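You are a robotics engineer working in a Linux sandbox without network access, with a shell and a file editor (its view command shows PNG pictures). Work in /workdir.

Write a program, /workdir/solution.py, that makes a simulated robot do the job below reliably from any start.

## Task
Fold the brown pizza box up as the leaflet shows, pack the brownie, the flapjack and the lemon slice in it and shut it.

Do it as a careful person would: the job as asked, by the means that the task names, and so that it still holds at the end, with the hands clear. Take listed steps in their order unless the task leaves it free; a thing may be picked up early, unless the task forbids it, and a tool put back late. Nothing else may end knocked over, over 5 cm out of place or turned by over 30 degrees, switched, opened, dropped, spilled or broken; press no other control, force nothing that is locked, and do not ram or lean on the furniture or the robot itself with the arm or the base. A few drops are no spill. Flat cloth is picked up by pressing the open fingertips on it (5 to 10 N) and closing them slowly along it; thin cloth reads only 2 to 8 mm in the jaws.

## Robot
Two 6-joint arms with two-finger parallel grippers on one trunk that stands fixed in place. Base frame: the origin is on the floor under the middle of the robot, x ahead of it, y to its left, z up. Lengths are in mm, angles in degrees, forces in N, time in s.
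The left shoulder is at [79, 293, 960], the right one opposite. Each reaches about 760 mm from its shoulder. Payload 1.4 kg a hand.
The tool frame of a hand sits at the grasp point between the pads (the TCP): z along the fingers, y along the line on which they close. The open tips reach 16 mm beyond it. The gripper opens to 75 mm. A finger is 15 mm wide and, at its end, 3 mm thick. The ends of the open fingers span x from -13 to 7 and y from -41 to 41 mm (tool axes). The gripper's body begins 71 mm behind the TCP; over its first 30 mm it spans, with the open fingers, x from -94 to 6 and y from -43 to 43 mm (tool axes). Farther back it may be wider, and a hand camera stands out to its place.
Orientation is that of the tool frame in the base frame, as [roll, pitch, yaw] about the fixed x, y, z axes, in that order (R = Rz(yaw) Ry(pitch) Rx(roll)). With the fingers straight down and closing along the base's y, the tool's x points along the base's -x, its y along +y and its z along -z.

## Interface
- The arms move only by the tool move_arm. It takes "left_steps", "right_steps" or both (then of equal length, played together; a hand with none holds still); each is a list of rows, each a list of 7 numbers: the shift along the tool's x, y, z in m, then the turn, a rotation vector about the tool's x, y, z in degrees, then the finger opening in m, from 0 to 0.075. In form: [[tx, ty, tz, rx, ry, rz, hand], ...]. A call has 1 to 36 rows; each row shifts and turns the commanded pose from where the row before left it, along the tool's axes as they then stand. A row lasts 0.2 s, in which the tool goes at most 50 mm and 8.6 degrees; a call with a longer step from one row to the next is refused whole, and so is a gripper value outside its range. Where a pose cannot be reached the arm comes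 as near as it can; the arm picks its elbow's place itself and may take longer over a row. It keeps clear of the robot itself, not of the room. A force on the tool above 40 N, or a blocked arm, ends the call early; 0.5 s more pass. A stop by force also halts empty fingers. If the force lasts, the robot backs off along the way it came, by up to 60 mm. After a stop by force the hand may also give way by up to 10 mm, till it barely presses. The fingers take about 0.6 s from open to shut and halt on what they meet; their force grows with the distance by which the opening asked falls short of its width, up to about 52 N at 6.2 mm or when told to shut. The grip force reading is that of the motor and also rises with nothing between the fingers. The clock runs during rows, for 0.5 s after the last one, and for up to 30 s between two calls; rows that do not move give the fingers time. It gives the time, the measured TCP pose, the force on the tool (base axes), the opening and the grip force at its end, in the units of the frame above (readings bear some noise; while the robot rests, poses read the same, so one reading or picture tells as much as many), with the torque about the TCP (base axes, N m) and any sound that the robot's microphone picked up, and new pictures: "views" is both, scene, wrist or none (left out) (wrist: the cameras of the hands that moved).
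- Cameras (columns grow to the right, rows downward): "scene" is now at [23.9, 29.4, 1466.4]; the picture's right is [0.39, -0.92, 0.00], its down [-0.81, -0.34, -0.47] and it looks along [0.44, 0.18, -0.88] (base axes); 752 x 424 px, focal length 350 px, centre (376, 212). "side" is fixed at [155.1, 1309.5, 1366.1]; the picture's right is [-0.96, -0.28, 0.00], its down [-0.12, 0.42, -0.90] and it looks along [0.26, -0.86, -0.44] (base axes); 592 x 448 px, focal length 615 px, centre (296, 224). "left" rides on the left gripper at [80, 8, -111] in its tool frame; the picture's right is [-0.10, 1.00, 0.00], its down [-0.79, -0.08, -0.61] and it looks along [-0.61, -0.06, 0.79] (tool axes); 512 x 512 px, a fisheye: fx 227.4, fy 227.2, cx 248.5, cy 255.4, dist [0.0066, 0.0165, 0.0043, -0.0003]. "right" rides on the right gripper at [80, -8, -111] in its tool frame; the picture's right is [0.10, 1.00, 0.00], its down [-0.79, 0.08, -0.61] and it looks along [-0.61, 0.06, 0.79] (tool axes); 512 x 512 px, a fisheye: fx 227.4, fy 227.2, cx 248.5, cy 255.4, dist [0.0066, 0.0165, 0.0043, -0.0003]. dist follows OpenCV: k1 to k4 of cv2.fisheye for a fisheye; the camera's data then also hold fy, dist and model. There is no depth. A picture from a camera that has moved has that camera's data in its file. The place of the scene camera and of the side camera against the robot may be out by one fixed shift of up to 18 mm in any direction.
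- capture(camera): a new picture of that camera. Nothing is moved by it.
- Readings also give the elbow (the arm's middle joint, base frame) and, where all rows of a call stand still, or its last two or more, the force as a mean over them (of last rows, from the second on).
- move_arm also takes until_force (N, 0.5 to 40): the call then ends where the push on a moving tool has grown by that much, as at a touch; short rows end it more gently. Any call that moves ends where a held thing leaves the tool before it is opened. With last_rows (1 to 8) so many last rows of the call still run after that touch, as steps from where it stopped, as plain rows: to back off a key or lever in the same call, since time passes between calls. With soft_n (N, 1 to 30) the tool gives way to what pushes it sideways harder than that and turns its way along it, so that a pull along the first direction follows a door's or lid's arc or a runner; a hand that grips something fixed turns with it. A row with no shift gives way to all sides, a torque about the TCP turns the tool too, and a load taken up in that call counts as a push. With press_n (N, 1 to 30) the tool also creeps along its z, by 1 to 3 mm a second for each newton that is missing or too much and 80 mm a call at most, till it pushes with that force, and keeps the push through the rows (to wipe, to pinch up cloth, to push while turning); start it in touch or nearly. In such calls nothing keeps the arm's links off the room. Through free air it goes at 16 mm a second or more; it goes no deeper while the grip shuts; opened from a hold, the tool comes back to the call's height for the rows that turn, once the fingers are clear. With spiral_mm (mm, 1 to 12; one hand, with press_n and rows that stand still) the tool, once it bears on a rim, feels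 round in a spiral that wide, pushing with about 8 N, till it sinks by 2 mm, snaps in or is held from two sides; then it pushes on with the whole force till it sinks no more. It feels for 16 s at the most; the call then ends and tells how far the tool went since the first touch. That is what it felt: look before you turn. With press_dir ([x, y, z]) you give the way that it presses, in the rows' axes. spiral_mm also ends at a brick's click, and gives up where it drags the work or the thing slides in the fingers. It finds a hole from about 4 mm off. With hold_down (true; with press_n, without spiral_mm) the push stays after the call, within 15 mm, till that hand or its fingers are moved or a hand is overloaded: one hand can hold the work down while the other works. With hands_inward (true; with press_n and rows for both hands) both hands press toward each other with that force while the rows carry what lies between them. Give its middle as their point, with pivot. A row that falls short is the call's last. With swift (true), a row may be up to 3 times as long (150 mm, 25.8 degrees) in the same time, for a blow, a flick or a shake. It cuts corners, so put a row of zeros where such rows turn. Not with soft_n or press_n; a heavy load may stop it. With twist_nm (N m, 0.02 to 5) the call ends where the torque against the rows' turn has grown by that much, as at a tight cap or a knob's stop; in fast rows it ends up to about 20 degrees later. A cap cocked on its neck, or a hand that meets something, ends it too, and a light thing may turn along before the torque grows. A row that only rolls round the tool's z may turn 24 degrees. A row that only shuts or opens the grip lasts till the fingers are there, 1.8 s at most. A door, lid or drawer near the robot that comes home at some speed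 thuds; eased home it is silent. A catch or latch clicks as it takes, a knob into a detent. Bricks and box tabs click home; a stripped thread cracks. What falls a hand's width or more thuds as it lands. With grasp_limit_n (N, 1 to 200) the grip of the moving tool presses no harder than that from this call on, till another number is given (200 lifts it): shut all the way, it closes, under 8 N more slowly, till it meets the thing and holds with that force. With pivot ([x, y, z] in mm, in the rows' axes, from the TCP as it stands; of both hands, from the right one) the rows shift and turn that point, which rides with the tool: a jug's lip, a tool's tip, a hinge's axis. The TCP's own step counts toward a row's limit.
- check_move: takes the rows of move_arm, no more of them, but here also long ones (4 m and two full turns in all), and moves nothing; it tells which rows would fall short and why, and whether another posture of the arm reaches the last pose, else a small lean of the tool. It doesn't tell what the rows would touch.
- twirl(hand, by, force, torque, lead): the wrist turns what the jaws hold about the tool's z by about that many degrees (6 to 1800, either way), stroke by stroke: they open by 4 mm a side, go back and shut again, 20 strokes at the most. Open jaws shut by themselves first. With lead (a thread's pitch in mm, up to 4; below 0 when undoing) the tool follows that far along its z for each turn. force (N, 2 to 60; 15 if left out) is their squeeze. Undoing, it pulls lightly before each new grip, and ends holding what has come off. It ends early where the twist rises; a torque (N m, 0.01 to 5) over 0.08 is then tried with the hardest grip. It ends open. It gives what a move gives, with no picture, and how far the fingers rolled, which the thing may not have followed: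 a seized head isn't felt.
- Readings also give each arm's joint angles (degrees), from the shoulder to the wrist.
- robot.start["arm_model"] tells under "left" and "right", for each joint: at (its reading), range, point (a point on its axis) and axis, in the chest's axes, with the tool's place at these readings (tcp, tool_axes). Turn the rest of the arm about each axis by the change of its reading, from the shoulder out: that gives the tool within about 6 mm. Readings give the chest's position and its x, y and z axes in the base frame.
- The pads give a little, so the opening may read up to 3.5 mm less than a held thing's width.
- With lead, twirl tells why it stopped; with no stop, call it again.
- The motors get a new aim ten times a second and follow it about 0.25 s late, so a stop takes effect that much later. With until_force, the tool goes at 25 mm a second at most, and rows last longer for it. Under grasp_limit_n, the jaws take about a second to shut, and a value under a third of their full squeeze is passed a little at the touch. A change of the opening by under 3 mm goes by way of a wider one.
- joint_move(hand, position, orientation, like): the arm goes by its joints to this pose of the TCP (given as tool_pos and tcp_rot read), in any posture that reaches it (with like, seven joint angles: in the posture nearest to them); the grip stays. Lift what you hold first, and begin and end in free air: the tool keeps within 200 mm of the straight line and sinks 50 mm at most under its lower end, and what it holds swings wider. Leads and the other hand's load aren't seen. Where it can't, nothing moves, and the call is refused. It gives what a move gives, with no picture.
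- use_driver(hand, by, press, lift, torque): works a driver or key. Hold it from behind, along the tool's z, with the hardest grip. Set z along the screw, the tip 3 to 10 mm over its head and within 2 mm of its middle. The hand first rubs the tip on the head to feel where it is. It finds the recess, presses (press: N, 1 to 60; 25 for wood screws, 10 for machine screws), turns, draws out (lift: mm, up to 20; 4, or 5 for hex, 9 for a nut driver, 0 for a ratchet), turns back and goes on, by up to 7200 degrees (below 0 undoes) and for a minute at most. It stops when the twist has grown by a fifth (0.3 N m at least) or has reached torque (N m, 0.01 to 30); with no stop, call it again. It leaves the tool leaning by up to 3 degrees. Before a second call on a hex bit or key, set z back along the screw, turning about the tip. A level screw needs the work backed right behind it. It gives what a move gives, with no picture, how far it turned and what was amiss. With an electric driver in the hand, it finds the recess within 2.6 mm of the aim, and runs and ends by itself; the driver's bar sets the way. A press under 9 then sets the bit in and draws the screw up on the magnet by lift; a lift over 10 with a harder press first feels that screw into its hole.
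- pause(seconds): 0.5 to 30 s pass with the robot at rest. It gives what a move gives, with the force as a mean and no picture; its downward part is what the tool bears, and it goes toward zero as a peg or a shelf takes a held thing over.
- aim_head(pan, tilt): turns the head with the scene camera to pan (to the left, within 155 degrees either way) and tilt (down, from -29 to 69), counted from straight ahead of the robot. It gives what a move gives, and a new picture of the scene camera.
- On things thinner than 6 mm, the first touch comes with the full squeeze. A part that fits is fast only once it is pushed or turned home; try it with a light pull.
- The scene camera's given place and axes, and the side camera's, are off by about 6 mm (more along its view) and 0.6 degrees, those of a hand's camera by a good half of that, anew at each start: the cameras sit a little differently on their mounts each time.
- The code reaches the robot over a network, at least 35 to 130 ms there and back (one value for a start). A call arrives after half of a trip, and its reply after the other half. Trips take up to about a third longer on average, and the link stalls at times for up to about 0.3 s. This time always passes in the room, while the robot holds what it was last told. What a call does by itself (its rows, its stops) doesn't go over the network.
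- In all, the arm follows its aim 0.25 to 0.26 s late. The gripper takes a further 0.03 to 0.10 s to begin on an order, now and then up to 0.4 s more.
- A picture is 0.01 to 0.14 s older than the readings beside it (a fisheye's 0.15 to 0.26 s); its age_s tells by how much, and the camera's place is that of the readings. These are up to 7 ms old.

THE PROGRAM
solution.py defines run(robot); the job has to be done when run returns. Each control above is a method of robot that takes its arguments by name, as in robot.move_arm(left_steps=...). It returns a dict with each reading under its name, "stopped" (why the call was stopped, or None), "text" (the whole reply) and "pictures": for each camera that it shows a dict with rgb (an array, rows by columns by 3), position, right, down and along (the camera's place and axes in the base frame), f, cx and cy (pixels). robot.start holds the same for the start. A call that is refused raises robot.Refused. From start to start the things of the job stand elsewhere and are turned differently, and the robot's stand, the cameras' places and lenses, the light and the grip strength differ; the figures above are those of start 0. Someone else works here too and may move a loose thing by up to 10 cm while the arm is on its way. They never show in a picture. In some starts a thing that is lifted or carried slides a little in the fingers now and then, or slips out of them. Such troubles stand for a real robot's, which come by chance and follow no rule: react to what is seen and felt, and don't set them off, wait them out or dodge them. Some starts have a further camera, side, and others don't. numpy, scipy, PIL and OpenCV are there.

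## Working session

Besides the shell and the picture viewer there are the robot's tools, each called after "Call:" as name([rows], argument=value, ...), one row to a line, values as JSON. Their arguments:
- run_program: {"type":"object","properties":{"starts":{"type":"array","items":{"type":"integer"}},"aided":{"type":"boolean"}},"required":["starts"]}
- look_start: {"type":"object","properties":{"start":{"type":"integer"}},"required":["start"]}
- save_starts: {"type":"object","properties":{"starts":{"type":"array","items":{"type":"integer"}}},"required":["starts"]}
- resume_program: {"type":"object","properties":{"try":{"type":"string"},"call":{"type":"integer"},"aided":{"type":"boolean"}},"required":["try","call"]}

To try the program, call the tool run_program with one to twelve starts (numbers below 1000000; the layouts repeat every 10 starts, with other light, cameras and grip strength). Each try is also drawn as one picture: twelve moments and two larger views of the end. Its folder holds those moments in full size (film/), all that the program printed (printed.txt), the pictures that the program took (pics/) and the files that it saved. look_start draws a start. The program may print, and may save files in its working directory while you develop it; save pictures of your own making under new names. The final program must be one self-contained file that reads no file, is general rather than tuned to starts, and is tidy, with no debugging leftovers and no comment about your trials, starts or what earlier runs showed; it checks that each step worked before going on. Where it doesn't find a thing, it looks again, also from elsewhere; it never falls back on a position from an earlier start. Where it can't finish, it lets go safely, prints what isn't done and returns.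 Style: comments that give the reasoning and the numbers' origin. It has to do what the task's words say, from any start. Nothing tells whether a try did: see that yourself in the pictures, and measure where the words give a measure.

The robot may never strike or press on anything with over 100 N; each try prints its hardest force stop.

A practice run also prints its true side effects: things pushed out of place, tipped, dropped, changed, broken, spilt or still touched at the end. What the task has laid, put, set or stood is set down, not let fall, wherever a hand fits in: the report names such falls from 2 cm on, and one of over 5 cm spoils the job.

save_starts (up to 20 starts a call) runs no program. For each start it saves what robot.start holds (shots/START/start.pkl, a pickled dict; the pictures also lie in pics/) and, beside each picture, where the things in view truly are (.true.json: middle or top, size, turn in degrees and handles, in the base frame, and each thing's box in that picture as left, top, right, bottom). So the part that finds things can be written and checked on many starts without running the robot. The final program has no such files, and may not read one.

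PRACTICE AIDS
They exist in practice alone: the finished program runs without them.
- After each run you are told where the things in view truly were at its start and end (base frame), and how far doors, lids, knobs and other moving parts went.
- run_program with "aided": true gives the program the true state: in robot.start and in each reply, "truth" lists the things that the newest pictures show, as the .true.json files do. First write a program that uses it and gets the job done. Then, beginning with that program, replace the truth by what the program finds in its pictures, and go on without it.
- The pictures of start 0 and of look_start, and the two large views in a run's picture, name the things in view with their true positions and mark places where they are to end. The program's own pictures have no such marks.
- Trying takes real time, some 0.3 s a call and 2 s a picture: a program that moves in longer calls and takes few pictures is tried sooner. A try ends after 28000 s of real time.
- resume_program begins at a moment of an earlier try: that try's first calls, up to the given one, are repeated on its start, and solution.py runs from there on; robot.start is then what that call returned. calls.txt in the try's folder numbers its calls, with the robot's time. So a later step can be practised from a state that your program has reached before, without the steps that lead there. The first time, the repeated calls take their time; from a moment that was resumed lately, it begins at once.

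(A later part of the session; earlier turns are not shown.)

Call:
run_program(starts=[20,21,22,23,24,25,26,27,28,29], aided=true)

```text
start 20: the program ran to its end; ended at 1203 s after 549 calls; force stops 0; side effects: none; picture: runs/071_start20/film.png
truly, at the start (base frame, mm): brown pizza box middle [458.0, 228.0, 741.0], turned -4.0 degrees; brownie middle [405.0, -169.0, 750.0], turned -7.0 degrees; brown pizza box inside top [458.0, 230.0, 743.0], turned -4.0 degrees; flapjack middle [408.0, -67.0, 750.0], turned -80.0 degrees; lemon slice middle [685.0, -143.0, 750.0], turned 64.0 degrees; brown pizza box left side middle [340.0, 236.0, 741.0], turned to 0.0 degrees (shut 90.0, open 0.0); brown pizza box left back ear middle [349.0, 358.0, 741.0], turned to 0.0 degrees (shut 90.0, open 0.0); brown pizza box back wall middle [466.0, 351.0, 741.0], turned to -0.0 degrees (shut 90.0, open 0.0); brown pizza box left front ear middle [332.0, 114.0, 741.0], turned to -0.0 degrees (shut 90.0, open 0.0); brown pizza box front wall middle [450.0, 105.0, 741.0], turned to -0.0 degrees (shut 90.0, open 0.0); brown pizza box wall top middle [448.0, 75.0, 741.0], turned to -0.0 degrees (shut 90.0, open 0.0); brown pizza box right side middle [576.0, 220.0, 741.0], turned to 0.0 degrees (shut 90.0, open 0.0); brown pizza box inner wall middle [446.0, 46.0, 741.0], turned to -0.0 degrees (shut 90.0, open 0.0); brown pizza box right back ear middle [584.0, 342.0, 741.0], turned to 0.0 degrees (shut 90.0, open 0.0); brown pizza box left lid wing middle [367.0, 480.0, 741.0], turned to 0.0 degrees (shut 90.0, open 0.0); brown pizza box lid middle [474.0, 469.0, 741.0], turned to 0.0 degrees (shut 90.0, open 0.0)
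truly, at the end (base frame, mm): brown pizza box middle [416.0, 86.0, 741.0], turned 5.0 degrees; brownie middle [387.0, 138.0, 753.0], turned 15.0 degrees; brown pizza box inside top [416.0, 87.0, 743.0], turned 5.0 degrees; flapjack middle [397.0, 25.0, 753.0], turned -173.0 degrees; lemon slice middle [380.0, 80.0, 753.0], turned 5.0 degrees; brown pizza box left back ear middle [345.0, 173.0, 768.0], turned to 89.6 degrees (shut 90.0, open 0.0); brown pizza box back wall middle [407.0, 182.0, 768.0], turned to 89.7 degrees (shut 90.0, open 0.0); brown pizza box right back ear middle [470.0, 185.0, 768.0], turned to 89.6 degrees (shut 90.0, open 0.0); brown pizza box lid middle [416.0, 91.0, 791.0], turned to 92.4 degrees (shut 90.0, open 0.0); brown pizza box left lid wing middle [329.0, 80.0, 770.0], turned to 88.2 degrees (shut 90.0, open 0.0); brown pizza box left side middle [325.0, 77.0, 768.0], turned to 89.5 degrees (shut 90.0, open 0.0); brown pizza box right lid wing middle [502.0, 96.0, 770.0], turned to 90.9 degrees (shut 90.0, open 0.0); brown pizza box right side middle [508.0, 94.0, 768.0], turned to 89.5 degrees (shut 90.0, open 0.0); brown pizza box wall top middle [425.0, -7.0, 795.0], turned to 80.8 degrees (shut 90.0, open 0.0); brown pizza box left front ear middle [363.0, -13.0, 768.0], turned to 89.6 degrees (shut 90.0, open 0.0); brown pizza box lid flap middle [424.0, 0.0, 766.0], turned to 87.8 degrees (shut 90.0, open 0.0)
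truly, parts that move: brown pizza box left side turns from 90 (shut) to 0 (open) degrees: 0 at the start, 0 to 143.5 on the way, 89.5 at the end; brown pizza box left back ear turns from 90 (shut) to 0 (open) degrees: 0 at the start, -20.2 to 147.5 on the way, 89.6 at the end; brown pizza box back wall turns from 90 (shut) to 0 (open) degrees: -0 at the start, -1.4 to 90.5 on the way, 89.7 at the end; brown pizza box left front ear turns from 90 (shut) to 0 (open) degrees: -0 at the start, -20.2 to 149.2 on the way, 89.6 at the end; brown pizza box front wall turns from 90 (shut) to 0 (open) degrees: -0 at the start, -0.1 to 90.5 on the way, 89.5 at the end; brown pizza box wall top turns from 90 (shut) to 0 (open) degrees: -0 at the start, -0.3 to 97.3 on the way, 80.8 at the end; brown pizza box right side turns from 90 (shut) to 0 (open) degrees: 0 at the start, 0 to 144.6 on the way, 89.5 at the end; brown pizza box inner wall turns from 90 (shut) to 0 (open) degrees: -0 at the start, -0 to 109.8 on the way, 98.4 at the end

start 21: the program ran to its end; ended at 486 s after 208 calls; force stops 0; side effects: none; picture: runs/071_start21/film.png
truly, at the start (base frame, mm): brown pizza box middle [496.0, 136.0, 741.0], turned 2.0 degrees; brownie middle [418.0, -224.0, 750.0], turned 92.0 degrees; brown pizza box inside top [496.0, 137.0, 743.0], turned 2.0 degrees; flapjack middle [545.0, -190.0, 750.0], turned 36.0 degrees; lemon slice middle [711.0, -198.0, 750.0], turned 18.0 degrees; brown pizza box left side middle [378.0, 132.0, 741.0], turned to 0.0 degrees (shut 90.0, open 0.0); brown pizza box left front ear middle [381.0, 10.0, 741.0], turned to -0.0 degrees (shut 90.0, open 0.0); brown pizza box left back ear middle [374.0, 255.0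, 741.0], turned to 0.0 degrees (shut 90.0, open 0.0); brown pizza box front wall middle [499.0, 13.0, 741.0], turned to -0.0 degrees (shut 90.0, open 0.0); brown pizza box wall top middle [500.0, -17.0, 741.0], turned to -0.0 degrees (shut 90.0, open 0.0); brown pizza box inner wall middle [501.0, -47.0, 741.0], turned to -0.0 degrees (shut 90.0, open 0.0); brown pizza box back wall middle [492.0, 259.0, 741.0], turned to -0.0 degrees (shut 90.0, open 0.0); brown pizza box left lid wing middle [381.0, 377.0, 741.0], turned to 0.0 degrees (shut 90.0, open 0.0); brown pizza box right side middle [614.0, 139.0, 741.0], turned to 0.0 degrees (shut 90.0, open 0.0); brown pizza box right front ear middle [617.0, 17.0, 741.0], turned to -0.0 degrees (shut 90.0, open 0.0); brown pizza box lid middle [489.0, 377.0, 741.0], turned to 0.0 degrees (shut 90.0, open 0.0)
truly, at the end (base frame, mm): brown pizza box middle [424.0, 111.0, 742.0], turned 3.0 degrees; brownie middle [418.0, -224.0, 750.0], turned 92.0 degrees; brown pizza box inside top [424.0, 113.0, 743.0], turned 3.0 degrees; flapjack middle [545.0, -190.0, 750.0], turned 36.0 degrees; lemon slice middle [711.0, -198.0, 750.0], turned 18.0 degrees; brown pizza box left lid wing middle [302.0, 349.0, 742.0], turned to 0.1 degrees (shut 90.0, open 0.0); brown pizza box lid flap middle [404.0, 465.0, 741.0], turned to 0.0 degrees (shut 90.0, open 0.0); brown pizza box lid middle [410.0, 352.0, 741.0], turned to 0.0 degrees (shut 90.0, open 0.0); brown pizza box left back ear middle [355.0, 198.0, 770.0], turned to 93.6 degrees (shut 90.0, open 0.0); brown pizza box back wall middle [417.0, 234.0, 742.0], turned to -0.0 degrees (shut 90.0, open 0.0); brown pizza box right lid wing middle [518.0, 362.0, 742.0], turned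 to 0.1 degrees (shut 90.0, open 0.0); brown pizza box right back ear middle [483.0, 210.0, 770.0], turned to 85.5 degrees (shut 90.0, open 0.0); brown pizza box left side middle [331.0, 106.0, 768.0], turned to 85.1 degrees (shut 90.0, open 0.0); brown pizza box right side middle [518.0, 117.0, 768.0], turned to 85.6 degrees (shut 90.0, open 0.0)
truly, parts that move: brown pizza box left side turns from 90 (shut) to 0 (open) degrees: 0 at the start, 0 to 142.7 on the way, 85.1 at the end; brown pizza box left front ear turns from 90 (shut) to 0 (open) degrees: -0 at the start, -18.1 to -0 on the way, -6.7 at the end; brown pizza box left back ear turns from 90 (shut) to 0 (open) degrees: 0 at the start, -18.1 to 157.5 on the way, 93.6 at the end; brown pizza box front wall turns from 90 (shut) to 0 (open) degrees: -0 at the start, -0.6 to 0.1 on the way, 0 at the end; brown pizza box wall top turns from 90 (shut) to 0 (open) degrees: -0 at the start, -0.2 to 0.5 on the way, -0 at the end; brown pizza box inner wall turns from 90 (shut) to 0 (open) degrees: -0 at the start, -0 to 0.6 on the way, 0.1 at the end; brown pizza box back wall turns from 90 (shut) to 0 (open) degrees: -0 at the start, -0 to 0.4 on the way, -0 at the end; brown pizza box left lid wing turns from 90 (shut) to 0 (open) degrees: 0 at the start, 0 to 0.1 on the way, 0.1 at the end

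start 22: the program ran to its end; ended at 516 s after 213 calls; force stops 0; side effects: none; picture: runs/071_start22/film.png
truly, at the start (base frame, mm): brown pizza box middle [497.0, 46.0, 741.0], turned 17.0 degrees; brownie middle [374.0, -317.0, 750.0], turned 42.0 degrees; brown pizza box inside top [497.0, 48.0, 743.0], turned 17.0 degrees; flapjack middle [518.0, -269.0, 750.0], turned 28.0 degrees; lemon slice middle [666.0, -298.0, 750.0], turned 90.0 degrees; brown pizza box left side middle [384.0, 12.0, 741.0], turned to 0.0 degrees (shut 90.0, open 0.0); brown pizza box left back ear middle [349.0, 129.0, 741.0], turned to 0.0 degrees (shut 90.0, open 0.0); brown pizza box left front ear middle [420.0, -105.0, 741.0], turned to -0.0 degrees (shut 90.0, open 0.0); brown pizza box left lid wing middle [324.0, 249.0, 741.0], turned to 0.0 degrees (shut 90.0, open 0.0); brown pizza box back wall middle [462.0, 164.0, 741.0], turned to -0.0 degrees (shut 90.0, open 0.0); brown pizza box front wall middle [533.0, -72.0, 741.0], turned to -0.0 degrees (shut 90.0, open 0.0); brown pizza box lid middle [428.0, 277.0, 741.0], turned to 0.0 degrees (shut 90.0, open 0.0); brown pizza box wall top middle [541.0, -101.0, 741.0], turned to -0.0 degrees (shut 90.0, open 0.0); brown pizza box inner wall middle [550.0, -129.0, 741.0], turned to -0.0 degrees (shut 90.0, open 0.0); brown pizza box right side middle [611.0, 80.0, 741.0], turned to 0.0 degrees (shut 90.0, open 0.0); brown pizza box right back ear middle [575.0, 197.0, 741.0], turned to 0.0 degrees (shut 90.0, open 0.0)
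truly, at the end (base frame, mm): brown pizza box middle [430.0, 107.0, 741.0], turned 3.0 degrees; brownie middle [374.0, -317.0, 750.0], turned 42.0 degrees; brown pizza box inside top [430.0, 108.0, 743.0], turned 3.0 degrees; flapjack middle [518.0, -269.0, 750.0], turned 28.0 degrees; lemon slice middle [666.0, -298.0, 750.0], turned 90.0 degrees; brown pizza box left lid wing middle [309.0, 346.0, 742.0], turned to 0.1 degrees (shut 90.0, open 0.0); brown pizza box lid flap middle [411.0, 461.0, 741.0], turned to 0.0 degrees (shut 90.0, open 0.0); brown pizza box lid middle [417.0, 348.0, 741.0], turned to -0.0 degrees (shut 90.0, open 0.0); brown pizza box left back ear middle [360.0, 195.0, 771.0], turned to 93.5 degrees (shut 90.0, open 0.0); brown pizza box back wall middle [423.0, 230.0, 741.0], turned to 0.0 degrees (shut 90.0, open 0.0); brown pizza box right lid wing middle [525.0, 357.0, 742.0], turned to 0.1 degrees (shut 90.0, open 0.0); brown pizza box right back ear middle [489.0, 206.0, 770.0], turned to 83.7 degrees (shut 90.0, open 0.0); brown pizza box left side middle [336.0, 102.0, 768.0], turned to 84.9 degrees (shut 90.0, open 0.0); brown pizza box right side middle [523.0, 112.0, 768.0], turned to 85.8 degrees (shut 90.0, open 0.0)
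truly, parts that move: brown pizza box left side turns from 90 (shut) to 0 (open) degrees: 0 at the start, 0 to 142.3 on the way, 84.9 at the end; brown pizza box left back ear turns from 90 (shut) to 0 (open) degrees: 0 at the start, -16.8 to 157.6 on the way, 93.5 at the end; brown pizza box left front ear turns from 90 (shut) to 0 (open) degrees: -0 at the start, -16.9 to -0 on the way, -5.2 at the end; brown pizza box left lid wing turns from 90 (shut) to 0 (open) degrees: 0 at the start, 0 to 0.1 on the way, 0.1 at the end; brown pizza box back wall turns from 90 (shut) to 0 (open) degrees: -0 at the start, -0 to 0.5 on the way, 0 at the end; brown pizza box front wall turns from 90 (shut) to 0 (open) degrees: -0 at the start, -0.5 to 0.1 on the way, -0 at the end; brown pizza box lid turns from 90 (shut) to 0 (open) degrees: 0 at the start, -0.2 to 0 on the way, -0 at the end; brown pizza box wall top turns from 90 (shut) to 0 (open) degrees: -0 at the start, -0.2 to -0 on the way, 0 at the end

start 23: the program ran to its end; ended at 989 s after 469 calls; force stops 0; side effects: none; picture: runs/071_start23/film.png
truly, at the start (base frame, mm): brown pizza box middle [457.0, 71.0, 741.0], turned 22.0 degrees; brownie middle [300.0, -272.0, 750.0], turned 165.0 degrees; brown pizza box inside top [456.0, 73.0, 743.0], turned 22.0 degrees; flapjack middle [467.0, -188.0, 750.0], turned -166.0 degrees; lemon slice middle [460.0, -303.0, 750.0], turned -168.0 degrees; brown pizza box left side middle [348.0, 26.0, 741.0], turned to 0.0 degrees (shut 90.0, open 0.0); brown pizza box left back ear middle [301.0, 140.0, 741.0], turned to 0.0 degrees (shut 90.0, open 0.0); brown pizza box left front ear middle [394.0, -87.0, 741.0], turned to -0.0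 degrees (shut 90.0, open 0.0); brown pizza box back wall middle [410.0, 185.0, 741.0], turned to -0.0 degrees (shut 90.0, open 0.0); brown pizza box left lid wing middle [264.0, 257.0, 741.0], turned to 0.0 degrees (shut 90.0, open 0.0); brown pizza box inner wall middle [526.0, -98.0, 741.0], turned to -0.0 degrees (shut 90.0, open 0.0); brown pizza box wall top middle [515.0, -70.0, 741.0], turned to -0.0 degrees (shut 90.0, open 0.0); brown pizza box front wall middle [504.0, -43.0, 741.0], turned to -0.0 degrees (shut 90.0, open 0.0); brown pizza box lid middle [365.0, 294.0, 741.0], turned to 0.0 degrees (shut 90.0, open 0.0); brown pizza box right side middle [566.0, 116.0, 741.0], turned to 0.0 degrees (shut 90.0, open 0.0); brown pizza box right back ear middle [520.0, 230.0, 741.0], turned to 0.0 degrees (shut 90.0, open 0.0)
truly, at the end (base frame, mm): brown pizza box middle [431.0, 82.0, 741.0], turned 4.0 degrees; brownie middle [396.0, 81.0, 753.0], turned -174.0 degrees; brown pizza box inside top [431.0, 84.0, 743.0], turned 4.0 degrees; flapjack middle [412.0, 137.0, 753.0], turned -180.0 degrees; lemon slice middle [405.0, 36.0, 753.0], turned -174.0 degrees; brown pizza box left back ear middle [362.0, 171.0, 769.0], turned to 89.4 degrees (shut 90.0, open 0.0); brown pizza box back wall middle [424.0, 180.0, 768.0], turned to 86.6 degrees (shut 90.0, open 0.0); brown pizza box lid middle [431.0, 92.0, 814.0], turned to 80.8 degrees (shut 90.0, open 0.0); brown pizza box left lid wing middle [344.0, 78.0, 795.0], turned to 89.6 degrees (shut 90.0, open 0.0); brown pizza box right back ear middle [487.0, 180.0, 769.0], turned to 89.3 degrees (shut 90.0, open 0.0); brown pizza box left side middle [340.0, 75.0, 768.0], turned to 89.0 degrees (shut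 90.0, open 0.0); brown pizza box right lid wing middle [518.0, 91.0, 795.0], turned to 89.1 degrees (shut 90.0, open 0.0); brown pizza box lid flap middle [438.0, -1.0, 813.0], turned to 91.8 degrees (shut 90.0, open 0.0); brown pizza box right side middle [523.0, 89.0, 768.0], turned to 88.9 degrees (shut 90.0, open 0.0); brown pizza box wall top middle [438.0, -11.0, 795.0], turned to 82.0 degrees (shut 90.0, open 0.0); brown pizza box left front ear middle [376.0, -16.0, 769.0], turned to 89.6 degrees (shut 90.0, open 0.0)
truly, parts that move: brown pizza box left side turns from 90 (shut) to 0 (open) degrees: 0 at the start, 0 to 145.3 on the way, 89 at the end; brown pizza box left back ear turns from 90 (shut) to 0 (open) degrees: 0 at the start, -25 to 156.6 on the way, 89.4 at the end; brown pizza box left front ear turns from 90 (shut) to 0 (open) degrees: -0 at the start, -25 to 151.4 on the way, 89.6 at the end; brown pizza box back wall turns from 90 (shut) to 0 (open) degrees: -0 at the start, -1.7 to 90.5 on the way, 86.6 at the end; brown pizza box left lid wing turns from 90 (shut) to 0 (open) degrees: 0 at the start, -0.4 to 152.4 on the way, 89.6 at the end; brown pizza box inner wall turns from 90 (shut) to 0 (open) degrees: -0 at the start, -0.5 to 108.2 on the way, 97.1 at the end; brown pizza box wall top turns from 90 (shut) to 0 (open) degrees: -0 at the start, -0.2 to 97.1 on the way, 82 at the end; brown pizza box front wall turns from 90 (shut) to 0 (open) degrees: -0 at the start, -0.1 to 90.3 on the way, 89.5 at the end
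locking the front wall: the inner wall did not close on the ears; trying again

start 24: the program ran to its end; ended at 733 s after 316 calls; force stops 4, the hardest at 40 N; side effects: none; picture: runs/071_start24/film.png
truly, at the start (base frame, mm): brown pizza box middle [389.0, 133.0, 741.0], turned -11.0 degrees; brownie middle [327.0, -165.0, 750.0], turned 137.0 degrees; brown pizza box inside top [389.0, 135.0, 743.0], turned -11.0 degrees; flapjack middle [475.0, -177.0, 750.0], turned 128.0 degrees; lemon slice middle [594.0, -144.0, 750.0], turned 126.0 degrees; brown pizza box left side middle [273.0, 156.0, 741.0], turned to 0.0 degrees (shut 90.0, open 0.0); brown pizza box left front ear middle [249.0, 35.0, 741.0], turned to -0.0 degrees (shut 90.0, open 0.0); brown pizza box inner wall middle [353.0, -46.0, 741.0], turned to -0.0 degrees (shut 90.0, open 0.0); brown pizza box front wall middle [365.0, 12.0, 741.0], turned to -0.0 degrees (shut 90.0, open 0.0); brown pizza box wall top middle [359.0, -17.0, 741.0], turned to -0.0 degrees (shut 90.0, open 0.0); brown pizza box left back ear middle [296.0, 276.0, 741.0], turned to 0.0 degrees (shut 90.0, open 0.0); brown pizza box back wall middle [412.0, 254.0, 741.0], turned to -0.0 degrees (shut 90.0, open 0.0); brown pizza box right front ear middle [481.0, -10.0, 741.0], turned to -0.0 degrees (shut 90.0, open 0.0); brown pizza box right side middle [505.0, 110.0, 741.0], turned to 0.0 degrees (shut 90.0, open 0.0); brown pizza box right back ear middle [528.0, 230.0, 741.0], turned to 0.0 degrees (shut 90.0, open 0.0); brown pizza box left lid wing middle [330.0, 394.0, 741.0], turned to 0.0 degrees (shut 90.0, open 0.0)
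truly, at the end (base frame, mm): brown pizza box middle [422.0, 83.0, 742.0], turned 7.0 degrees; brownie middle [327.0, -165.0, 750.0], turned 137.0 degrees; brown pizza box inside top [422.0, 85.0, 743.0], turned 7.0 degrees; flapjack middle [273.0, -248.0, 750.0], turned -94.0 degrees; lemon slice middle [594.0, -144.0, 750.0], turned 126.0 degrees; brown pizza box left back ear middle [348.0, 167.0, 768.0], turned to 91.0 degrees (shut 90.0, open 0.0); brown pizza box left lid wing middle [284.0, 312.0, 742.0], turned to 0.6 degrees (shut 90.0, open 0.0); brown pizza box lid middle [391.0, 322.0, 741.0], turned to 0.1 degrees (shut 90.0, open 0.0); brown pizza box back wall middle [406.0, 205.0, 742.0], turned to -0.1 degrees (shut 90.0, open 0.0); brown pizza box right back ear middle [472.0, 187.0, 768.0], turned to 82.4 degrees (shut 90.0, open 0.0); brown pizza box lid flap middle [377.0, 435.0, 742.0], turned to 0.3 degrees (shut 90.0, open 0.0); brown pizza box left side middle [331.0, 71.0, 768.0], turned to 89.5 degrees (shut 90.0, open 0.0); brown pizza box right lid wing middle [498.0, 340.0, 742.0], turned to 0.4 degrees (shut 90.0, open 0.0); brown pizza box right side middle [513.0, 95.0, 768.0], turned to 89.2 degrees (shut 90.0, open 0.0); brown pizza box wall top middle [434.0, -10.0, 795.0], turned to 85.5 degrees (shut 90.0, open 0.0); brown pizza box left front ear middle [372.0, -18.0, 768.0], turned to 89.6 degrees (shut 90.0, open 0.0)
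truly, parts that move: brown pizza box left side turns from 90 (shut) to 0 (open) degrees: 0 at the start, 0 to 145.4 on the way, 89.5 at the end; brown pizza box left front ear turns from 90 (shut) to 0 (open) degrees: -0 at the start, -25.6 to 143.4 on the way, 89.6 at the end; brown pizza box inner wall turns from 90 (shut) to 0 (open) degrees: -0 at the start, -0 to 108.9 on the way, 93.7 at the end; brown pizza box front wall turns from 90 (shut) to 0 (open) degrees: -0 at the start, -0.1 to 90.6 on the way, 89.5 at the end; brown pizza box wall top turns from 90 (shut) to 0 (open) degrees: -0 at the start, -0.4 to 97.2 on the way, 85.5 at the end; brown pizza box left back ear turns from 90 (shut) to 0 (open) degrees: 0 at the start, -25.6 to 155.5 on the way, 91 at the end; brown pizza box back wall turns from 90 (shut) to 0 (open) degrees: -0 at the start, -3 to 0.1 on the way, -0.1 at the end; brown pizza box right front ear turns from 90 (shut) to 0 (open) degrees: -0 at the start, -23.1 to 146.4 on the way, 89.6 at the end
raising the back wall: a move was cut short: stopped in row 13 (left hand): the force on the tool passed its limit at 40 N (the readings are from after the stop); the commanded pose is now the measured one; trying again
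raising the back wall: a move was cut short: stopped in row 5 (left hand): the force on the tool passed its limit at 40 N (the readings are from after the stop); the commanded pose is now the measured one; trying again
raising the back wall: a move was cut short: stopped in row 2 (left hand): the force on the tool passed its limit at 40 N (the readings are from after the stop); the commanded pose is now the measured one; trying again
raising the back wall: a move was cut short: stopped in row 13 (left hand): the force on the tool passed its limit at 40 N (the readings are from after the stop); the commanded pose is now the measured one; trying again

start 25: the program ran to its end; ended at 855 s after 373 calls; force stops 4, the hardest at 40 N; side effects: none; picture: runs/071_start25/film.png
truly, at the start (base frame, mm): brown pizza box middle [479.0, 292.0, 741.0], turned 21.0 degrees; brownie middle [408.0, -150.0, 750.0], turned -4.0 degrees; brown pizza box inside top [479.0, 294.0, 743.0], turned 21.0 degrees; flapjack middle [396.0, -24.0, 750.0], turned -55.0 degrees; lemon slice middle [528.0, -44.0, 750.0], turned 160.0 degrees; brown pizza box left side middle [369.0, 250.0, 741.0], turned to 0.0 degrees (shut 90.0, open 0.0); brown pizza box left front ear middle [413.0, 135.0, 741.0], turned to -0.0 degrees (shut 90.0, open 0.0); brown pizza box left back ear middle [325.0, 364.0, 741.0], turned to 0.0 degrees (shut 90.0, open 0.0); brown pizza box front wall middle [523.0, 177.0, 741.0], turned to -0.0 degrees (shut 90.0, open 0.0); brown pizza box wall top middle [534.0, 149.0, 741.0], turned to -0.0 degrees (shut 90.0, open 0.0); brown pizza box back wall middle [435.0, 407.0, 741.0], turned to -0.0 degrees (shut 90.0, open 0.0); brown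 pizza box inner wall middle [544.0, 121.0, 741.0], turned to -0.0 degrees (shut 90.0, open 0.0); brown pizza box left lid wing middle [291.0, 482.0, 741.0], turned to 0.0 degrees (shut 90.0, open 0.0); brown pizza box right side middle [590.0, 334.0, 741.0], turned to 0.0 degrees (shut 90.0, open 0.0); brown pizza box right front ear middle [633.0, 220.0, 741.0], turned to -0.0 degrees (shut 90.0, open 0.0); brown pizza box lid middle [393.0, 517.0, 741.0], turned to 0.0 degrees (shut 90.0, open 0.0)
truly, at the end (base frame, mm): brown pizza box middle [426.0, 90.0, 742.0], turned 9.0 degrees; brownie middle [408.0, -150.0, 750.0], turned -4.0 degrees; brown pizza box inside top [425.0, 92.0, 743.0], turned 9.0 degrees; flapjack middle [355.0, -232.0, 750.0], turned 179.0 degrees; lemon slice middle [521.0, -182.0, 750.0], turned 146.0 degrees; brown pizza box left back ear middle [349.0, 174.0, 769.0], turned to 86.5 degrees (shut 90.0, open 0.0); brown pizza box left lid wing middle [282.0, 316.0, 742.0], turned to 0.2 degrees (shut 90.0, open 0.0); brown pizza box lid middle [389.0, 328.0, 741.0], turned to 0.0 degrees (shut 90.0, open 0.0); brown pizza box back wall middle [407.0, 212.0, 742.0], turned to -0.1 degrees (shut 90.0, open 0.0); brown pizza box right back ear middle [473.0, 194.0, 769.0], turned to 84.4 degrees (shut 90.0, open 0.0); brown pizza box lid flap middle [372.0, 440.0, 742.0], turned to 0.1 degrees (shut 90.0, open 0.0); brown pizza box left side middle [335.0, 76.0, 768.0], turned to 88.8 degrees (shut 90.0, open 0.0); brown pizza box right lid wing middle [495.0, 348.0, 742.0], turned to 0.2 degrees (shut 90.0, open 0.0); brown pizza box right side middle [517.0, 104.0, 768.0], turned to 88.8 degrees (shut 90.0, open 0.0); brown pizza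 box wall top middle [440.0, -3.0, 795.0], turned to 81.9 degrees (shut 90.0, open 0.0); brown pizza box left front ear middle [378.0, -12.0, 769.0], turned to 89.6 degrees (shut 90.0, open 0.0)
truly, parts that move: brown pizza box left side turns from 90 (shut) to 0 (open) degrees: 0 at the start, 0 to 142.5 on the way, 88.8 at the end; brown pizza box left front ear turns from 90 (shut) to 0 (open) degrees: -0 at the start, -17.4 to 154.1 on the way, 89.6 at the end; brown pizza box left back ear turns from 90 (shut) to 0 (open) degrees: 0 at the start, -17.4 to 148.3 on the way, 86.5 at the end; brown pizza box front wall turns from 90 (shut) to 0 (open) degrees: -0 at the start, -0.1 to 90.7 on the way, 89.5 at the end; brown pizza box wall top turns from 90 (shut) to 0 (open) degrees: -0 at the start, -0.2 to 98.2 on the way, 81.9 at the end; brown pizza box back wall turns from 90 (shut) to 0 (open) degrees: -0 at the start, -2.7 to 0.2 on the way, -0.1 at the end; brown pizza box inner wall turns from 90 (shut) to 0 (open) degrees: -0 at the start, -0 to 108.4 on the way, 97.3 at the end; brown pizza box left lid wing turns from 90 (shut) to 0 (open) degrees: 0 at the start, 0 to 0.2 on the way, 0.2 at the end
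raising the back wall: a move was cut short: stopped in row 4 (left hand): the force on the tool passed its limit at 40 N (the readings are from after the stop); the commanded pose is now the measured one; trying again
raising the back wall: a move was cut short: stopped in row 4 (left hand): the force on the tool passed its limit at 40 N (the readings are from after the stop); the commanded pose is now the measured one; trying again
raising the back wall: a move was cut short: stopped in row 5 (left hand): the force on the tool passed its limit at 40 N (the readings are from after the stop); the commanded pose is now the measured one; trying again
raising the back wall: a move was cut short: stopped in row 4 (left hand): the force on the tool passed its limit at 40 N (the readings are from after the stop); the commanded pose is now the measured one; trying again

start 26: the program ran to its end; ended at 508 s after 215 calls; force stops 0; side effects: none; picture: runs/071_start26/film.png
truly, at the start (base frame, mm): brown pizza box middle [492.0, 44.0, 741.0], turned 18.0 degrees; brownie middle [371.0, -211.0, 750.0], turned 83.0 degrees; brown pizza box inside top [492.0, 46.0, 743.0], turned 18.0 degrees; flapjack middle [484.0, -273.0, 750.0], turned -77.0 degrees; lemon slice middle [611.0, -240.0, 750.0], turned 16.0 degrees; brown pizza box left back ear middle [342.0, 124.0, 741.0], turned to 0.0 degrees (shut 90.0, open 0.0); brown pizza box left side middle [380.0, 7.0, 741.0], turned to 0.0 degrees (shut 90.0, open 0.0); brown pizza box left front ear middle [418.0, -109.0, 741.0], turned to -0.0 degrees (shut 90.0, open 0.0); brown pizza box left lid wing middle [314.0, 243.0, 741.0], turned to 0.0 degrees (shut 90.0, open 0.0); brown pizza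 box back wall middle [454.0, 161.0, 741.0], turned to -0.0 degrees (shut 90.0, open 0.0); brown pizza box inner wall middle [549.0, -130.0, 741.0], turned to -0.0 degrees (shut 90.0, open 0.0); brown pizza box wall top middle [540.0, -102.0, 741.0], turned to -0.0 degrees (shut 90.0, open 0.0); brown pizza box front wall middle [531.0, -73.0, 741.0], turned to -0.0 degrees (shut 90.0, open 0.0); brown pizza box lid middle [417.0, 273.0, 741.0], turned to 0.0 degrees (shut 90.0, open 0.0); brown pizza box right back ear middle [567.0, 197.0, 741.0], turned to 0.0 degrees (shut 90.0, open 0.0); brown pizza box right side middle [605.0, 81.0, 741.0], turned to 0.0 degrees (shut 90.0, open 0.0)
truly, at the end (base frame, mm): brown pizza box middle [428.0, 113.0, 741.0], turned 3.0 degrees; brownie middle [371.0, -211.0, 750.0], turned 83.0 degrees; brown pizza box inside top [428.0, 115.0, 743.0], turned 3.0 degrees; flapjack middle [484.0, -273.0, 750.0], turned -77.0 degrees; lemon slice middle [611.0, -240.0, 750.0], turned 16.0 degrees; brown pizza box left lid wing middle [306.0, 351.0, 742.0], turned to 0.1 degrees (shut 90.0, open 0.0); brown pizza box lid flap middle [407.0, 467.0, 741.0], turned to 0.0 degrees (shut 90.0, open 0.0); brown pizza box lid middle [414.0, 354.0, 742.0], turned to -0.0 degrees (shut 90.0, open 0.0); brown pizza box left back ear middle [357.0, 201.0, 771.0], turned to 91.9 degrees (shut 90.0, open 0.0); brown pizza box back wall middle [421.0, 236.0, 742.0], turned to 0.0 degrees (shut 90.0, open 0.0); brown pizza box right lid wing middle [521.0, 364.0, 742.0], turned to 0.2 degrees (shut 90.0, open 0.0); brown pizza box right back ear middle [487.0, 213.0, 771.0], turned to 84.5 degrees (shut 90.0, open 0.0); brown pizza box left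 side middle [334.0, 107.0, 768.0], turned to 83.8 degrees (shut 90.0, open 0.0); brown pizza box right side middle [522.0, 118.0, 768.0], turned to 84.2 degrees (shut 90.0, open 0.0)
truly, parts that move: brown pizza box left back ear turns from 90 (shut) to 0 (open) degrees: 0 at the start, -12.1 to 154.9 on the way, 91.9 at the end; brown pizza box left side turns from 90 (shut) to 0 (open) degrees: 0 at the start, 0 to 140.5 on the way, 83.8 at the end; brown pizza box left front ear turns from 90 (shut) to 0 (open) degrees: -0 at the start, -13.3 to -0 on the way, -1.2 at the end; brown pizza box left lid wing turns from 90 (shut) to 0 (open) degrees: 0 at the start, 0 to 0.1 on the way, 0.1 at the end; brown pizza box back wall turns from 90 (shut) to 0 (open) degrees: -0 at the start, -0 to 0.2 on the way, 0 at the end; brown pizza box inner wall turns from 90 (shut) to 0 (open) degrees: -0 at the start, -0 to 0.5 on the way, 0.2 at the end; brown pizza box wall top turns from 90 (shut) to 0 (open) degrees: -0 at the start, -0.1 to 0.8 on the way, 0 at the end; brown pizza box front wall turns from 90 (shut) to 0 (open) degrees: -0 at the start, -0.9 to 0.1 on the way, 0 at the end

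start 27: the program ran to its end; ended at 587 s after 255 calls; force stops 0; side effects: none; picture: runs/071_start27/film.png
truly, at the start (base frame, mm): brown pizza box middle [445.0, 280.0, 741.0], turned 12.0 degrees; brownie middle [331.0, -145.0, 750.0], turned -84.0 degrees; brown pizza box inside top [444.0, 282.0, 743.0], turned 12.0 degrees; flapjack middle [580.0, -146.0, 750.0], turned -82.0 degrees; lemon slice middle [432.0, -47.0, 750.0], turned 159.0 degrees; brown pizza box left side middle [329.0, 255.0, 741.0], turned to 0.0 degrees (shut 90.0, open 0.0); brown pizza box left front ear middle [355.0, 135.0, 741.0], turned to -0.0 degrees (shut 90.0, open 0.0); brown pizza box left back ear middle [304.0, 375.0, 741.0], turned to 0.0 degrees (shut 90.0, open 0.0); brown pizza box front wall middle [470.0, 159.0, 741.0], turned to -0.0 degrees (shut 90.0, open 0.0); brown pizza box back wall middle [419.0, 400.0, 741.0], turned to -0.0 degrees (shut 90.0, open 0.0); brown pizza box wall top middle [477.0, 130.0, 741.0], turned to -0.0 degrees (shut 90.0, open 0.0); brown pizza box inner wall middle [483.0, 101.0, 741.0], turned to -0.0 degrees (shut 90.0, open 0.0); brown pizza box right side middle [560.0, 305.0, 741.0], turned to 0.0 degrees (shut 90.0, open 0.0); brown pizza box right front ear middle [586.0, 185.0, 741.0], turned to -0.0 degrees (shut 90.0, open 0.0); brown pizza box left lid wing middle [288.0, 497.0, 741.0], turned to 0.0 degrees (shut 90.0, open 0.0); brown pizza box right back ear middle [534.0, 424.0, 741.0], turned to 0.0 degrees (shut 90.0, open 0.0)
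truly, at the end (base frame, mm): brown pizza box middle [418.0, 104.0, 741.0], turned 4.0 degrees; brownie middle [286.0, -240.0, 750.0], turned -92.0 degrees; brown pizza box inside top [418.0, 106.0, 743.0], turned 4.0 degrees; flapjack middle [580.0, -146.0, 750.0], turned -82.0 degrees; lemon slice middle [373.0, -239.0, 750.0], turned -92.0 degrees; brown pizza box left lid wing middle [295.0, 341.0, 742.0], turned to 0.2 degrees (shut 90.0, open 0.0); brown pizza box lid flap middle [395.0, 458.0, 741.0], turned to 0.0 degrees (shut 90.0, open 0.0); brown pizza box lid middle [402.0, 345.0, 741.0], turned to -0.0 degrees (shut 90.0, open 0.0); brown pizza box left back ear middle [348.0, 191.0, 770.0], turned to 93.6 degrees (shut 90.0, open 0.0); brown pizza box back wall middle [410.0, 227.0, 741.0], turned to 0.0 degrees (shut 90.0, open 0.0); brown pizza box right lid wing middle [510.0, 355.0, 742.0], turned to 0.1 degrees (shut 90.0, open 0.0); brown pizza box right back ear middle [476.0, 203.0, 770.0], turned to 87.0 degrees (shut 90.0, open 0.0); brown pizza box left side middle [325.0, 98.0, 768.0], turned to 85.6 degrees (shut 90.0, open 0.0)
truly, parts that move: brown pizza box left side turns from 90 (shut) to 0 (open) degrees: 0 at the start, 0 to 143.4 on the way, 85.6 at the end; brown pizza box left front ear turns from 90 (shut) to 0 (open) degrees: -0 at the start, -20 to -0 on the way, -8.1 at the end; brown pizza box left back ear turns from 90 (shut) to 0 (open) degrees: 0 at the start, -20 to 157.6 on the way, 93.6 at the end; brown pizza box front wall turns from 90 (shut) to 0 (open) degrees: -0 at the start, -0.1 to 0.1 on the way, 0 at the end; brown pizza box back wall turns from 90 (shut) to 0 (open) degrees: -0 at the start, -0.1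 to 0.1 on the way, 0 at the end; brown pizza box wall top turns from 90 (shut) to 0 (open) degrees: -0 at the start, -0.3 to 0.3 on the way, -0.1 at the end; brown pizza box inner wall turns from 90 (shut) to 0 (open) degrees: -0 at the start, -0 to 0.4 on the way, 0.4 at the end; brown pizza box right side turns from 90 (shut) to 0 (open) degrees: 0 at the start, 0 to 143.9 on the way, 85.8 at the end

start 28: the program ran to its end; ended at 896 s after 407 calls; force stops 0; side effects: bake box on the floor; picture: runs/071_start28/film.png
truly, at the start (base frame, mm): brown pizza box middle [457.0, 251.0, 741.0], turned -16.0 degrees; brownie middle [398.0, -256.0, 750.0], turned -160.0 degrees; brown pizza box inside top [457.0, 253.0, 743.0], turned -16.0 degrees; flapjack middle [479.0, -40.0, 750.0], turned 124.0 degrees; lemon slice middle [634.0, -75.0, 750.0], turned -105.0 degrees; brown pizza box left front ear middle [309.0, 167.0, 741.0], turned to -0.0 degrees (shut 90.0, open 0.0); brown pizza box left side middle [344.0, 285.0, 741.0], turned to 0.0 degrees (shut 90.0, open 0.0); brown pizza box front wall middle [422.0, 133.0, 741.0], turned to -0.0 degrees (shut 90.0, open 0.0); brown pizza box wall top middle [414.0, 105.0, 741.0], turned to -0.0 degrees (shut 90.0, open 0.0); brown pizza box inner wall middle [405.0, 76.0, 741.0], turned to -0.0 degrees (shut 90.0, open 0.0); brown pizza box left back ear middle [379.0, 402.0, 741.0], turned to 0.0 degrees (shut 90.0, open 0.0); brown pizza box back wall middle [492.0, 370.0, 741.0], turned to -0.0 degrees (shut 90.0, open 0.0); brown pizza box right front ear middle [535.0, 100.0, 741.0], turned to -0.0 degrees (shut 90.0, open 0.0); brown pizza box right side middle [570.0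, 218.0, 741.0], turned to 0.0 degrees (shut 90.0, open 0.0); brown pizza box right back ear middle [605.0, 335.0, 741.0], turned to 0.0 degrees (shut 90.0, open 0.0); brown pizza box left lid wing middle [423.0, 517.0, 741.0], turned to 0.0 degrees (shut 90.0, open 0.0)
truly, at the end (base frame, mm): brown pizza box middle [-295.0, 358.0, 20.0], turned -92.0 degrees; brownie middle [398.0, -256.0, 750.0], turned -160.0 degrees; flapjack middle [353.0, -179.0, 750.0], turned -1.0 degrees; lemon slice middle [634.0, -75.0, 750.0], turned -105.0 degrees
truly, parts that move: brown pizza box left front ear turns from 90 (shut) to 0 (open) degrees: -0 at the start, -19.8 to 156.1 on the way, 89.4 at the end; brown pizza box left side turns from 90 (shut) to 0 (open) degrees: 0 at the start, 0 to 143.4 on the way, 88.1 at the end; brown pizza box front wall turns from 90 (shut) to 0 (open) degrees: -0 at the start, -0.1 to 90.6 on the way, 87.3 at the end; brown pizza box wall top turns from 90 (shut) to 0 (open) degrees: -0 at the start, -0.2 to 97.6 on the way, 64.8 at the end; brown pizza box inner wall turns from 90 (shut) to 0 (open) degrees: -0 at the start, -0 to 120 on the way, 81.3 at the end; brown pizza box left back ear turns from 90 (shut) to 0 (open) degrees: 0 at the start, -19.8 to 164.8 on the way, 96.1 at the end; brown pizza box back wall turns from 90 (shut) to 0 (open) degrees: -0 at the start, -5.3 to 0.2 on the way, -4.8 at the end; brown pizza box right front ear turns from 90 (shut) to 0 (open) degrees: -0 at the start, -19.4 to 153.4 on the way, 89.4 at the end
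locking the front wall: a move was cut short: stopped in row 2 (right hand): the arm was blocked; the commanded pose is now the measured one; trying again

start 29: the program ran to its end; ended at 557 s after 244 calls; force stops 0; side effects: none; picture: runs/071_start29/film.png
truly, at the start (base frame, mm): brown pizza box middle [522.0, 115.0, 741.0], turned 9.0 degrees; brownie middle [409.0, -139.0, 750.0], turned -82.0 degrees; brown pizza box inside top [521.0, 116.0, 743.0], turned 9.0 degrees; flapjack middle [564.0, -153.0, 750.0], turned -129.0 degrees; lemon slice middle [704.0, -135.0, 750.0], turned -87.0 degrees; brown pizza box left back ear middle [386.0, 217.0, 741.0], turned to 0.0 degrees (shut 90.0, open 0.0); brown pizza box left side middle [405.0, 96.0, 741.0], turned to 0.0 degrees (shut 90.0, open 0.0); brown pizza box back wall middle [502.0, 236.0, 741.0], turned to -0.0 degrees (shut 90.0, open 0.0); brown pizza box left lid wing middle [376.0, 339.0, 741.0], turned to 0.0 degrees (shut 90.0, open 0.0); brown pizza box left front ear middle [425.0, -25.0, 741.0], turned to -0.0 degrees (shut 90.0, open 0.0); brown pizza box lid middle [483.0, 353.0, 741.0], turned to 0.0 degrees (shut 90.0, open 0.0); brown pizza box front wall middle [542.0, -7.0, 741.0], turned to -0.0 degrees (shut 90.0, open 0.0); brown pizza box right back ear middle [619.0, 255.0, 741.0], turned to 0.0 degrees (shut 90.0, open 0.0); brown pizza box wall top middle [546.0, -36.0, 741.0], turned to -0.0 degrees (shut 90.0, open 0.0); brown pizza box right side middle [638.0, 134.0, 741.0], turned to 0.0 degrees (shut 90.0, open 0.0); brown pizza box inner wall middle [551.0, -65.0, 741.0], turned to -0.0 degrees (shut 90.0, open 0.0)
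truly, at the end (base frame, mm): brown pizza box middle [431.0, 105.0, 741.0], turned 3.0 degrees; brownie middle [320.0, -234.0, 750.0], turned -91.0 degrees; brown pizza box inside top [431.0, 107.0, 743.0], turned 3.0 degrees; flapjack middle [564.0, -153.0, 750.0], turned -129.0 degrees; lemon slice middle [704.0, -135.0, 750.0], turned -87.0 degrees; brown pizza box left lid wing middle [310.0, 344.0, 742.0], turned to 0.2 degrees (shut 90.0, open 0.0); brown pizza box lid flap middle [413.0, 459.0, 741.0], turned to 0.0 degrees (shut 90.0, open 0.0); brown pizza box lid middle [418.0, 346.0, 741.0], turned to -0.0 degrees (shut 90.0, open 0.0); brown pizza box left back ear middle [360.0, 195.0, 772.0], turned to 90.3 degrees (shut 90.0, open 0.0); brown pizza box back wall middle [424.0, 228.0, 742.0], turned to 0.0 degrees (shut 90.0, open 0.0); brown pizza box right lid wing middle [526.0, 355.0, 742.0], turned to 0.1 degrees (shut 90.0, open 0.0); brown pizza box right back ear middle [491.0, 203.0, 771.0], turned to 87.7 degrees (shut 90.0, open 0.0); brown pizza box left side middle [336.0, 100.0, 768.0], turned to 82.3 degrees (shut 90.0, open 0.0)
truly, parts that move: brown pizza box left back ear turns from 90 (shut) to 0 (open) degrees: 0 at the start, -7.2 to 152.3 on the way, 90.3 at the end; brown pizza box left side turns from 90 (shut) to 0 (open) degrees: 0 at the start, 0 to 138.2 on the way, 82.3 at the end; brown pizza box back wall turns from 90 (shut) to 0 (open) degrees: -0 at the start, -0 to 0.2 on the way, 0 at the end; brown pizza box left lid wing turns from 90 (shut) to 0 (open) degrees: 0 at the start, 0 to 0.2 on the way, 0.2 at the end; brown pizza box left front ear turns from 90 (shut) to 0 (open) degrees: -0 at the start, -7.3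 to -0 on the way, -1.2 at the end; brown pizza box lid turns from 90 (shut) to 0 (open) degrees: 0 at the start, -0.2 to 0 on the way, -0 at the end; brown pizza box front wall turns from 90 (shut) to 0 (open) degrees: -0 at the start, -0.1 to 0.1 on the way, 0 at the end; brown pizza box right back ear turns from 90 (shut) to 0 (open) degrees: 0 at the start, -12.9 to 148.3 on the way, 87.7 at the end
```

```bash
cd /workdir; for d in runs/071_*; do echo "== $d $(stat -c %y $d/film.png | cut -c12-19) $(grep MARK $d/log.txt | tail -1)"; grep -E '^!!|Failed|Error' $d/log.txt | cut -c1-160; done
```

```text
== runs/071_start20 00:00:00 == MARK K10 call 549 t 1203.1
== runs/071_start21 00:00:00 == MARK K4 call 132 t 284.8
    raise Failed(what + ' did not work')
<run_path>.Failed: folding the ears in did not work
== runs/071_start22 00:00:00 == MARK K4 call 139 t 311.9
    raise Failed(what + ' did not work')
<run_path>.Failed: folding the ears in did not work
== runs/071_start23 00:00:00 == MARK P call 461 t 962.2
!! locking the front wall the inner wall did not close on the ears
    raise Failed(what + ' did not work')
<run_path>.Failed: shutting the lid did not work
== runs/071_start24 00:00:00 == MARK K6 call 244 t 582.2
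!! raising the back wall a move was cut short: stopped in row 13 (left hand): the force on the tool passed its limit at 40 N (the readings are from after the st
!! raising the back wall a move was cut short: stopped in row 5 (left hand): the force on the tool passed its limit at 40 N (the readings are from after the sto
!! raising the back wall a move was cut short: stopped in row 2 (left hand): the force on the tool passed its limit at 40 N (the readings are from after the sto
!! raising the back wall a move was cut short: stopped in row 13 (left hand): the force on the tool passed its limit at 40 N (the readings are from after the st
    raise Failed(what + ' did not work')
<run_path>.Failed: raising the back wall did not work
== runs/071_start25 00:00:00 == MARK K6 call 297 t 700.4
!! raising the back wall a move was cut short: stopped in row 4 (left hand): the force on the tool passed its limit at 40 N (the readings are from after the sto
!! raising the back wall a move was cut short: stopped in row 4 (left hand): the force on the tool passed its limit at 40 N (the readings are from after the sto
!! raising the back wall a move was cut short: stopped in row 5 (left hand): the force on the tool passed its limit at 40 N (the readings are from after the sto
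!! raising the back wall a move was cut short: stopped in row 4 (left hand): the force on the tool passed its limit at 40 N (the readings are from after the sto
    raise Failed(what + ' did not work')
<run_path>.Failed: raising the back wall did not work
== runs/071_start26 00:00:00 == MARK K4 call 139 t 306.2
    raise Failed(what + ' did not work')
<run_path>.Failed: folding the ears in did not work
== runs/071_start27 00:00:00 == MARK K4 call 178 t 382.3
    raise Failed(what + ' did not work')
<run_path>.Failed: folding the ears in did not work
== runs/071_start28 00:00:00 == MARK H call 296 t 673.3
!! locking the front wall a move was cut short: stopped in row 2 (right hand): the arm was blocked; the commanded pose is now the measured one
    raise Failed('the box is not where it was')
<run_path>.Failed: the box is not where it was
== runs/071_start29 00:00:00 == MARK K4 call 169 t 357.9
    raise Failed(what + ' did not work')
<run_path>.Failed: folding the ears in did not work
```

```bash
cd /workdir; for s in 21 26 27; do echo == $s; ./lg 071_start$s 170 | awk '/MARK K4/{p=1} p' | grep -E "^V|nudge|be. l|fit" | head -12; done
```

```text
== 21
 fit 80 338
 fit 221 315
V 140 look [430.4 105.7 10.1] err [2.5 1.3 0.4] side+ 85/85 fe+ -9/-8 be+ -8/-8 side- 80/68 fe- -10/-7 be- -4/-6
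 fit 277 307
 fit 277 307
V 149 look [417.6 113. 4.] err [2.6 0.5 0.2] side+ 85/85 fe+ -9/-8 be+ -8/-8 side- 68/68 fe- -7/-7 be- -4/-6
 158 be+ l at [59.6 75. 24.7] miss [9.4 -3.3 2.3] F [-6.9 2.3 0.4] gap 30.1
 161 nudge l at [97. 85.4 31.5] miss [1.8 -1.7 -7.] F [9.8 -0.1 -2.5] gap 0
 165 be- l at [-66.5 62.5 32.] miss [-7.3 -0.8 -3.1] F [5.5 -0.1 -1.2] gap 30.2
 168 nudge l at [-97.2 87.4 37.8] miss [4.1 0.3 -0.7] F [-5.2 -0. 0.8] gap 0
 fit 208 283
V 174 look [417.5 114.8 4.2] err [2.5 2.3 0.5] side+ 86/86 fe+ -9/-8 be+ 86/86 side- 67/85 fe- -3/-7 be- 94/94
== 26
 fit 210 258
 fit 227 244
V 147 look [422.7 102. 10.2] err [2.3 1.6 0.4] side+ 83/83 side- 67/68 fe- -1/-1
 fit 229 246
 fit 229 246
V 156 look [417.4 113.2 3.5] err [2.9 2.8 -0.3] side+ 84/83 side- 67/68 fe- -1/-1
 165 be+ l at [56.8 72.8 26.3] miss [5.7 -5.1 2.9] F [-5. 2.3 0.5] gap 30
 168 nudge l at [94.4 86.4 31.8] miss [-1.3 -0.7 -6.7] F [8. 0.2 -2.6] gap 0.1
 172 be- l at [-67.2 59.8 34.4] miss [-7.6 -3.7 -1.2] F [4.3 0.4 -1.3] gap 30.3
 175 nudge l at [-97.5 88.7 38.9] miss [4. 1.6 0.4] F [-7.1 1.1 1.8] gap 0.2
 fit 206 271
V 181 look [417.4 113.6 3.7] err [2.9 3.2 -0.1] side+ 85/84 be+ 87/85 side- 67/84 fe- -1/-1 be- 94/92
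== 27
 fit 49 315
 fit 282 313
V 186 look [425.5 109.3 12.7] err [2.7 1.5 0.7] side+ 85/85 fe+ -8/-8 be+ -8/-8 side- 76/73 fe- -10/-8 be- -9/-8
 fit 288 316
 fit 288 316
V 195 look [423. 110.9 5.2] err [2.2 1.1 0.2] side+ 85/85 fe+ -9/-8 be+ -8/-8 side- 73/73 fe- -9/-8 be- -8/-8
 204 be+ l at [59.3 72. 24.8] miss [8.7 -6.5 2.3] F [-5.6 2.7 0.2] gap 29.8
 207 nudge l at [97.2 86. 34.2] miss [1.9 -1.1 -4.3] F [10.9 -0.4 -2.2] gap 0
 212 be- l at [-62.9 59.6 30.8] miss [-7.4 -3.2 -0.9] F [4.4 -0. -1.5] gap 29.5
 215 nudge l at [-95.5 87.8 38.2] miss [3.9 0.7 -0.4] F [-6. 1.1 2.1] gap 0
 fit 221 310
V 221 look [423.5 111.3 5.4] err [2.8 1.5 0.4] side+ 86/86 fe+ -9/-8 be+ 88/87 side- 72/86 fe- -9/-8 be- 94/94
```

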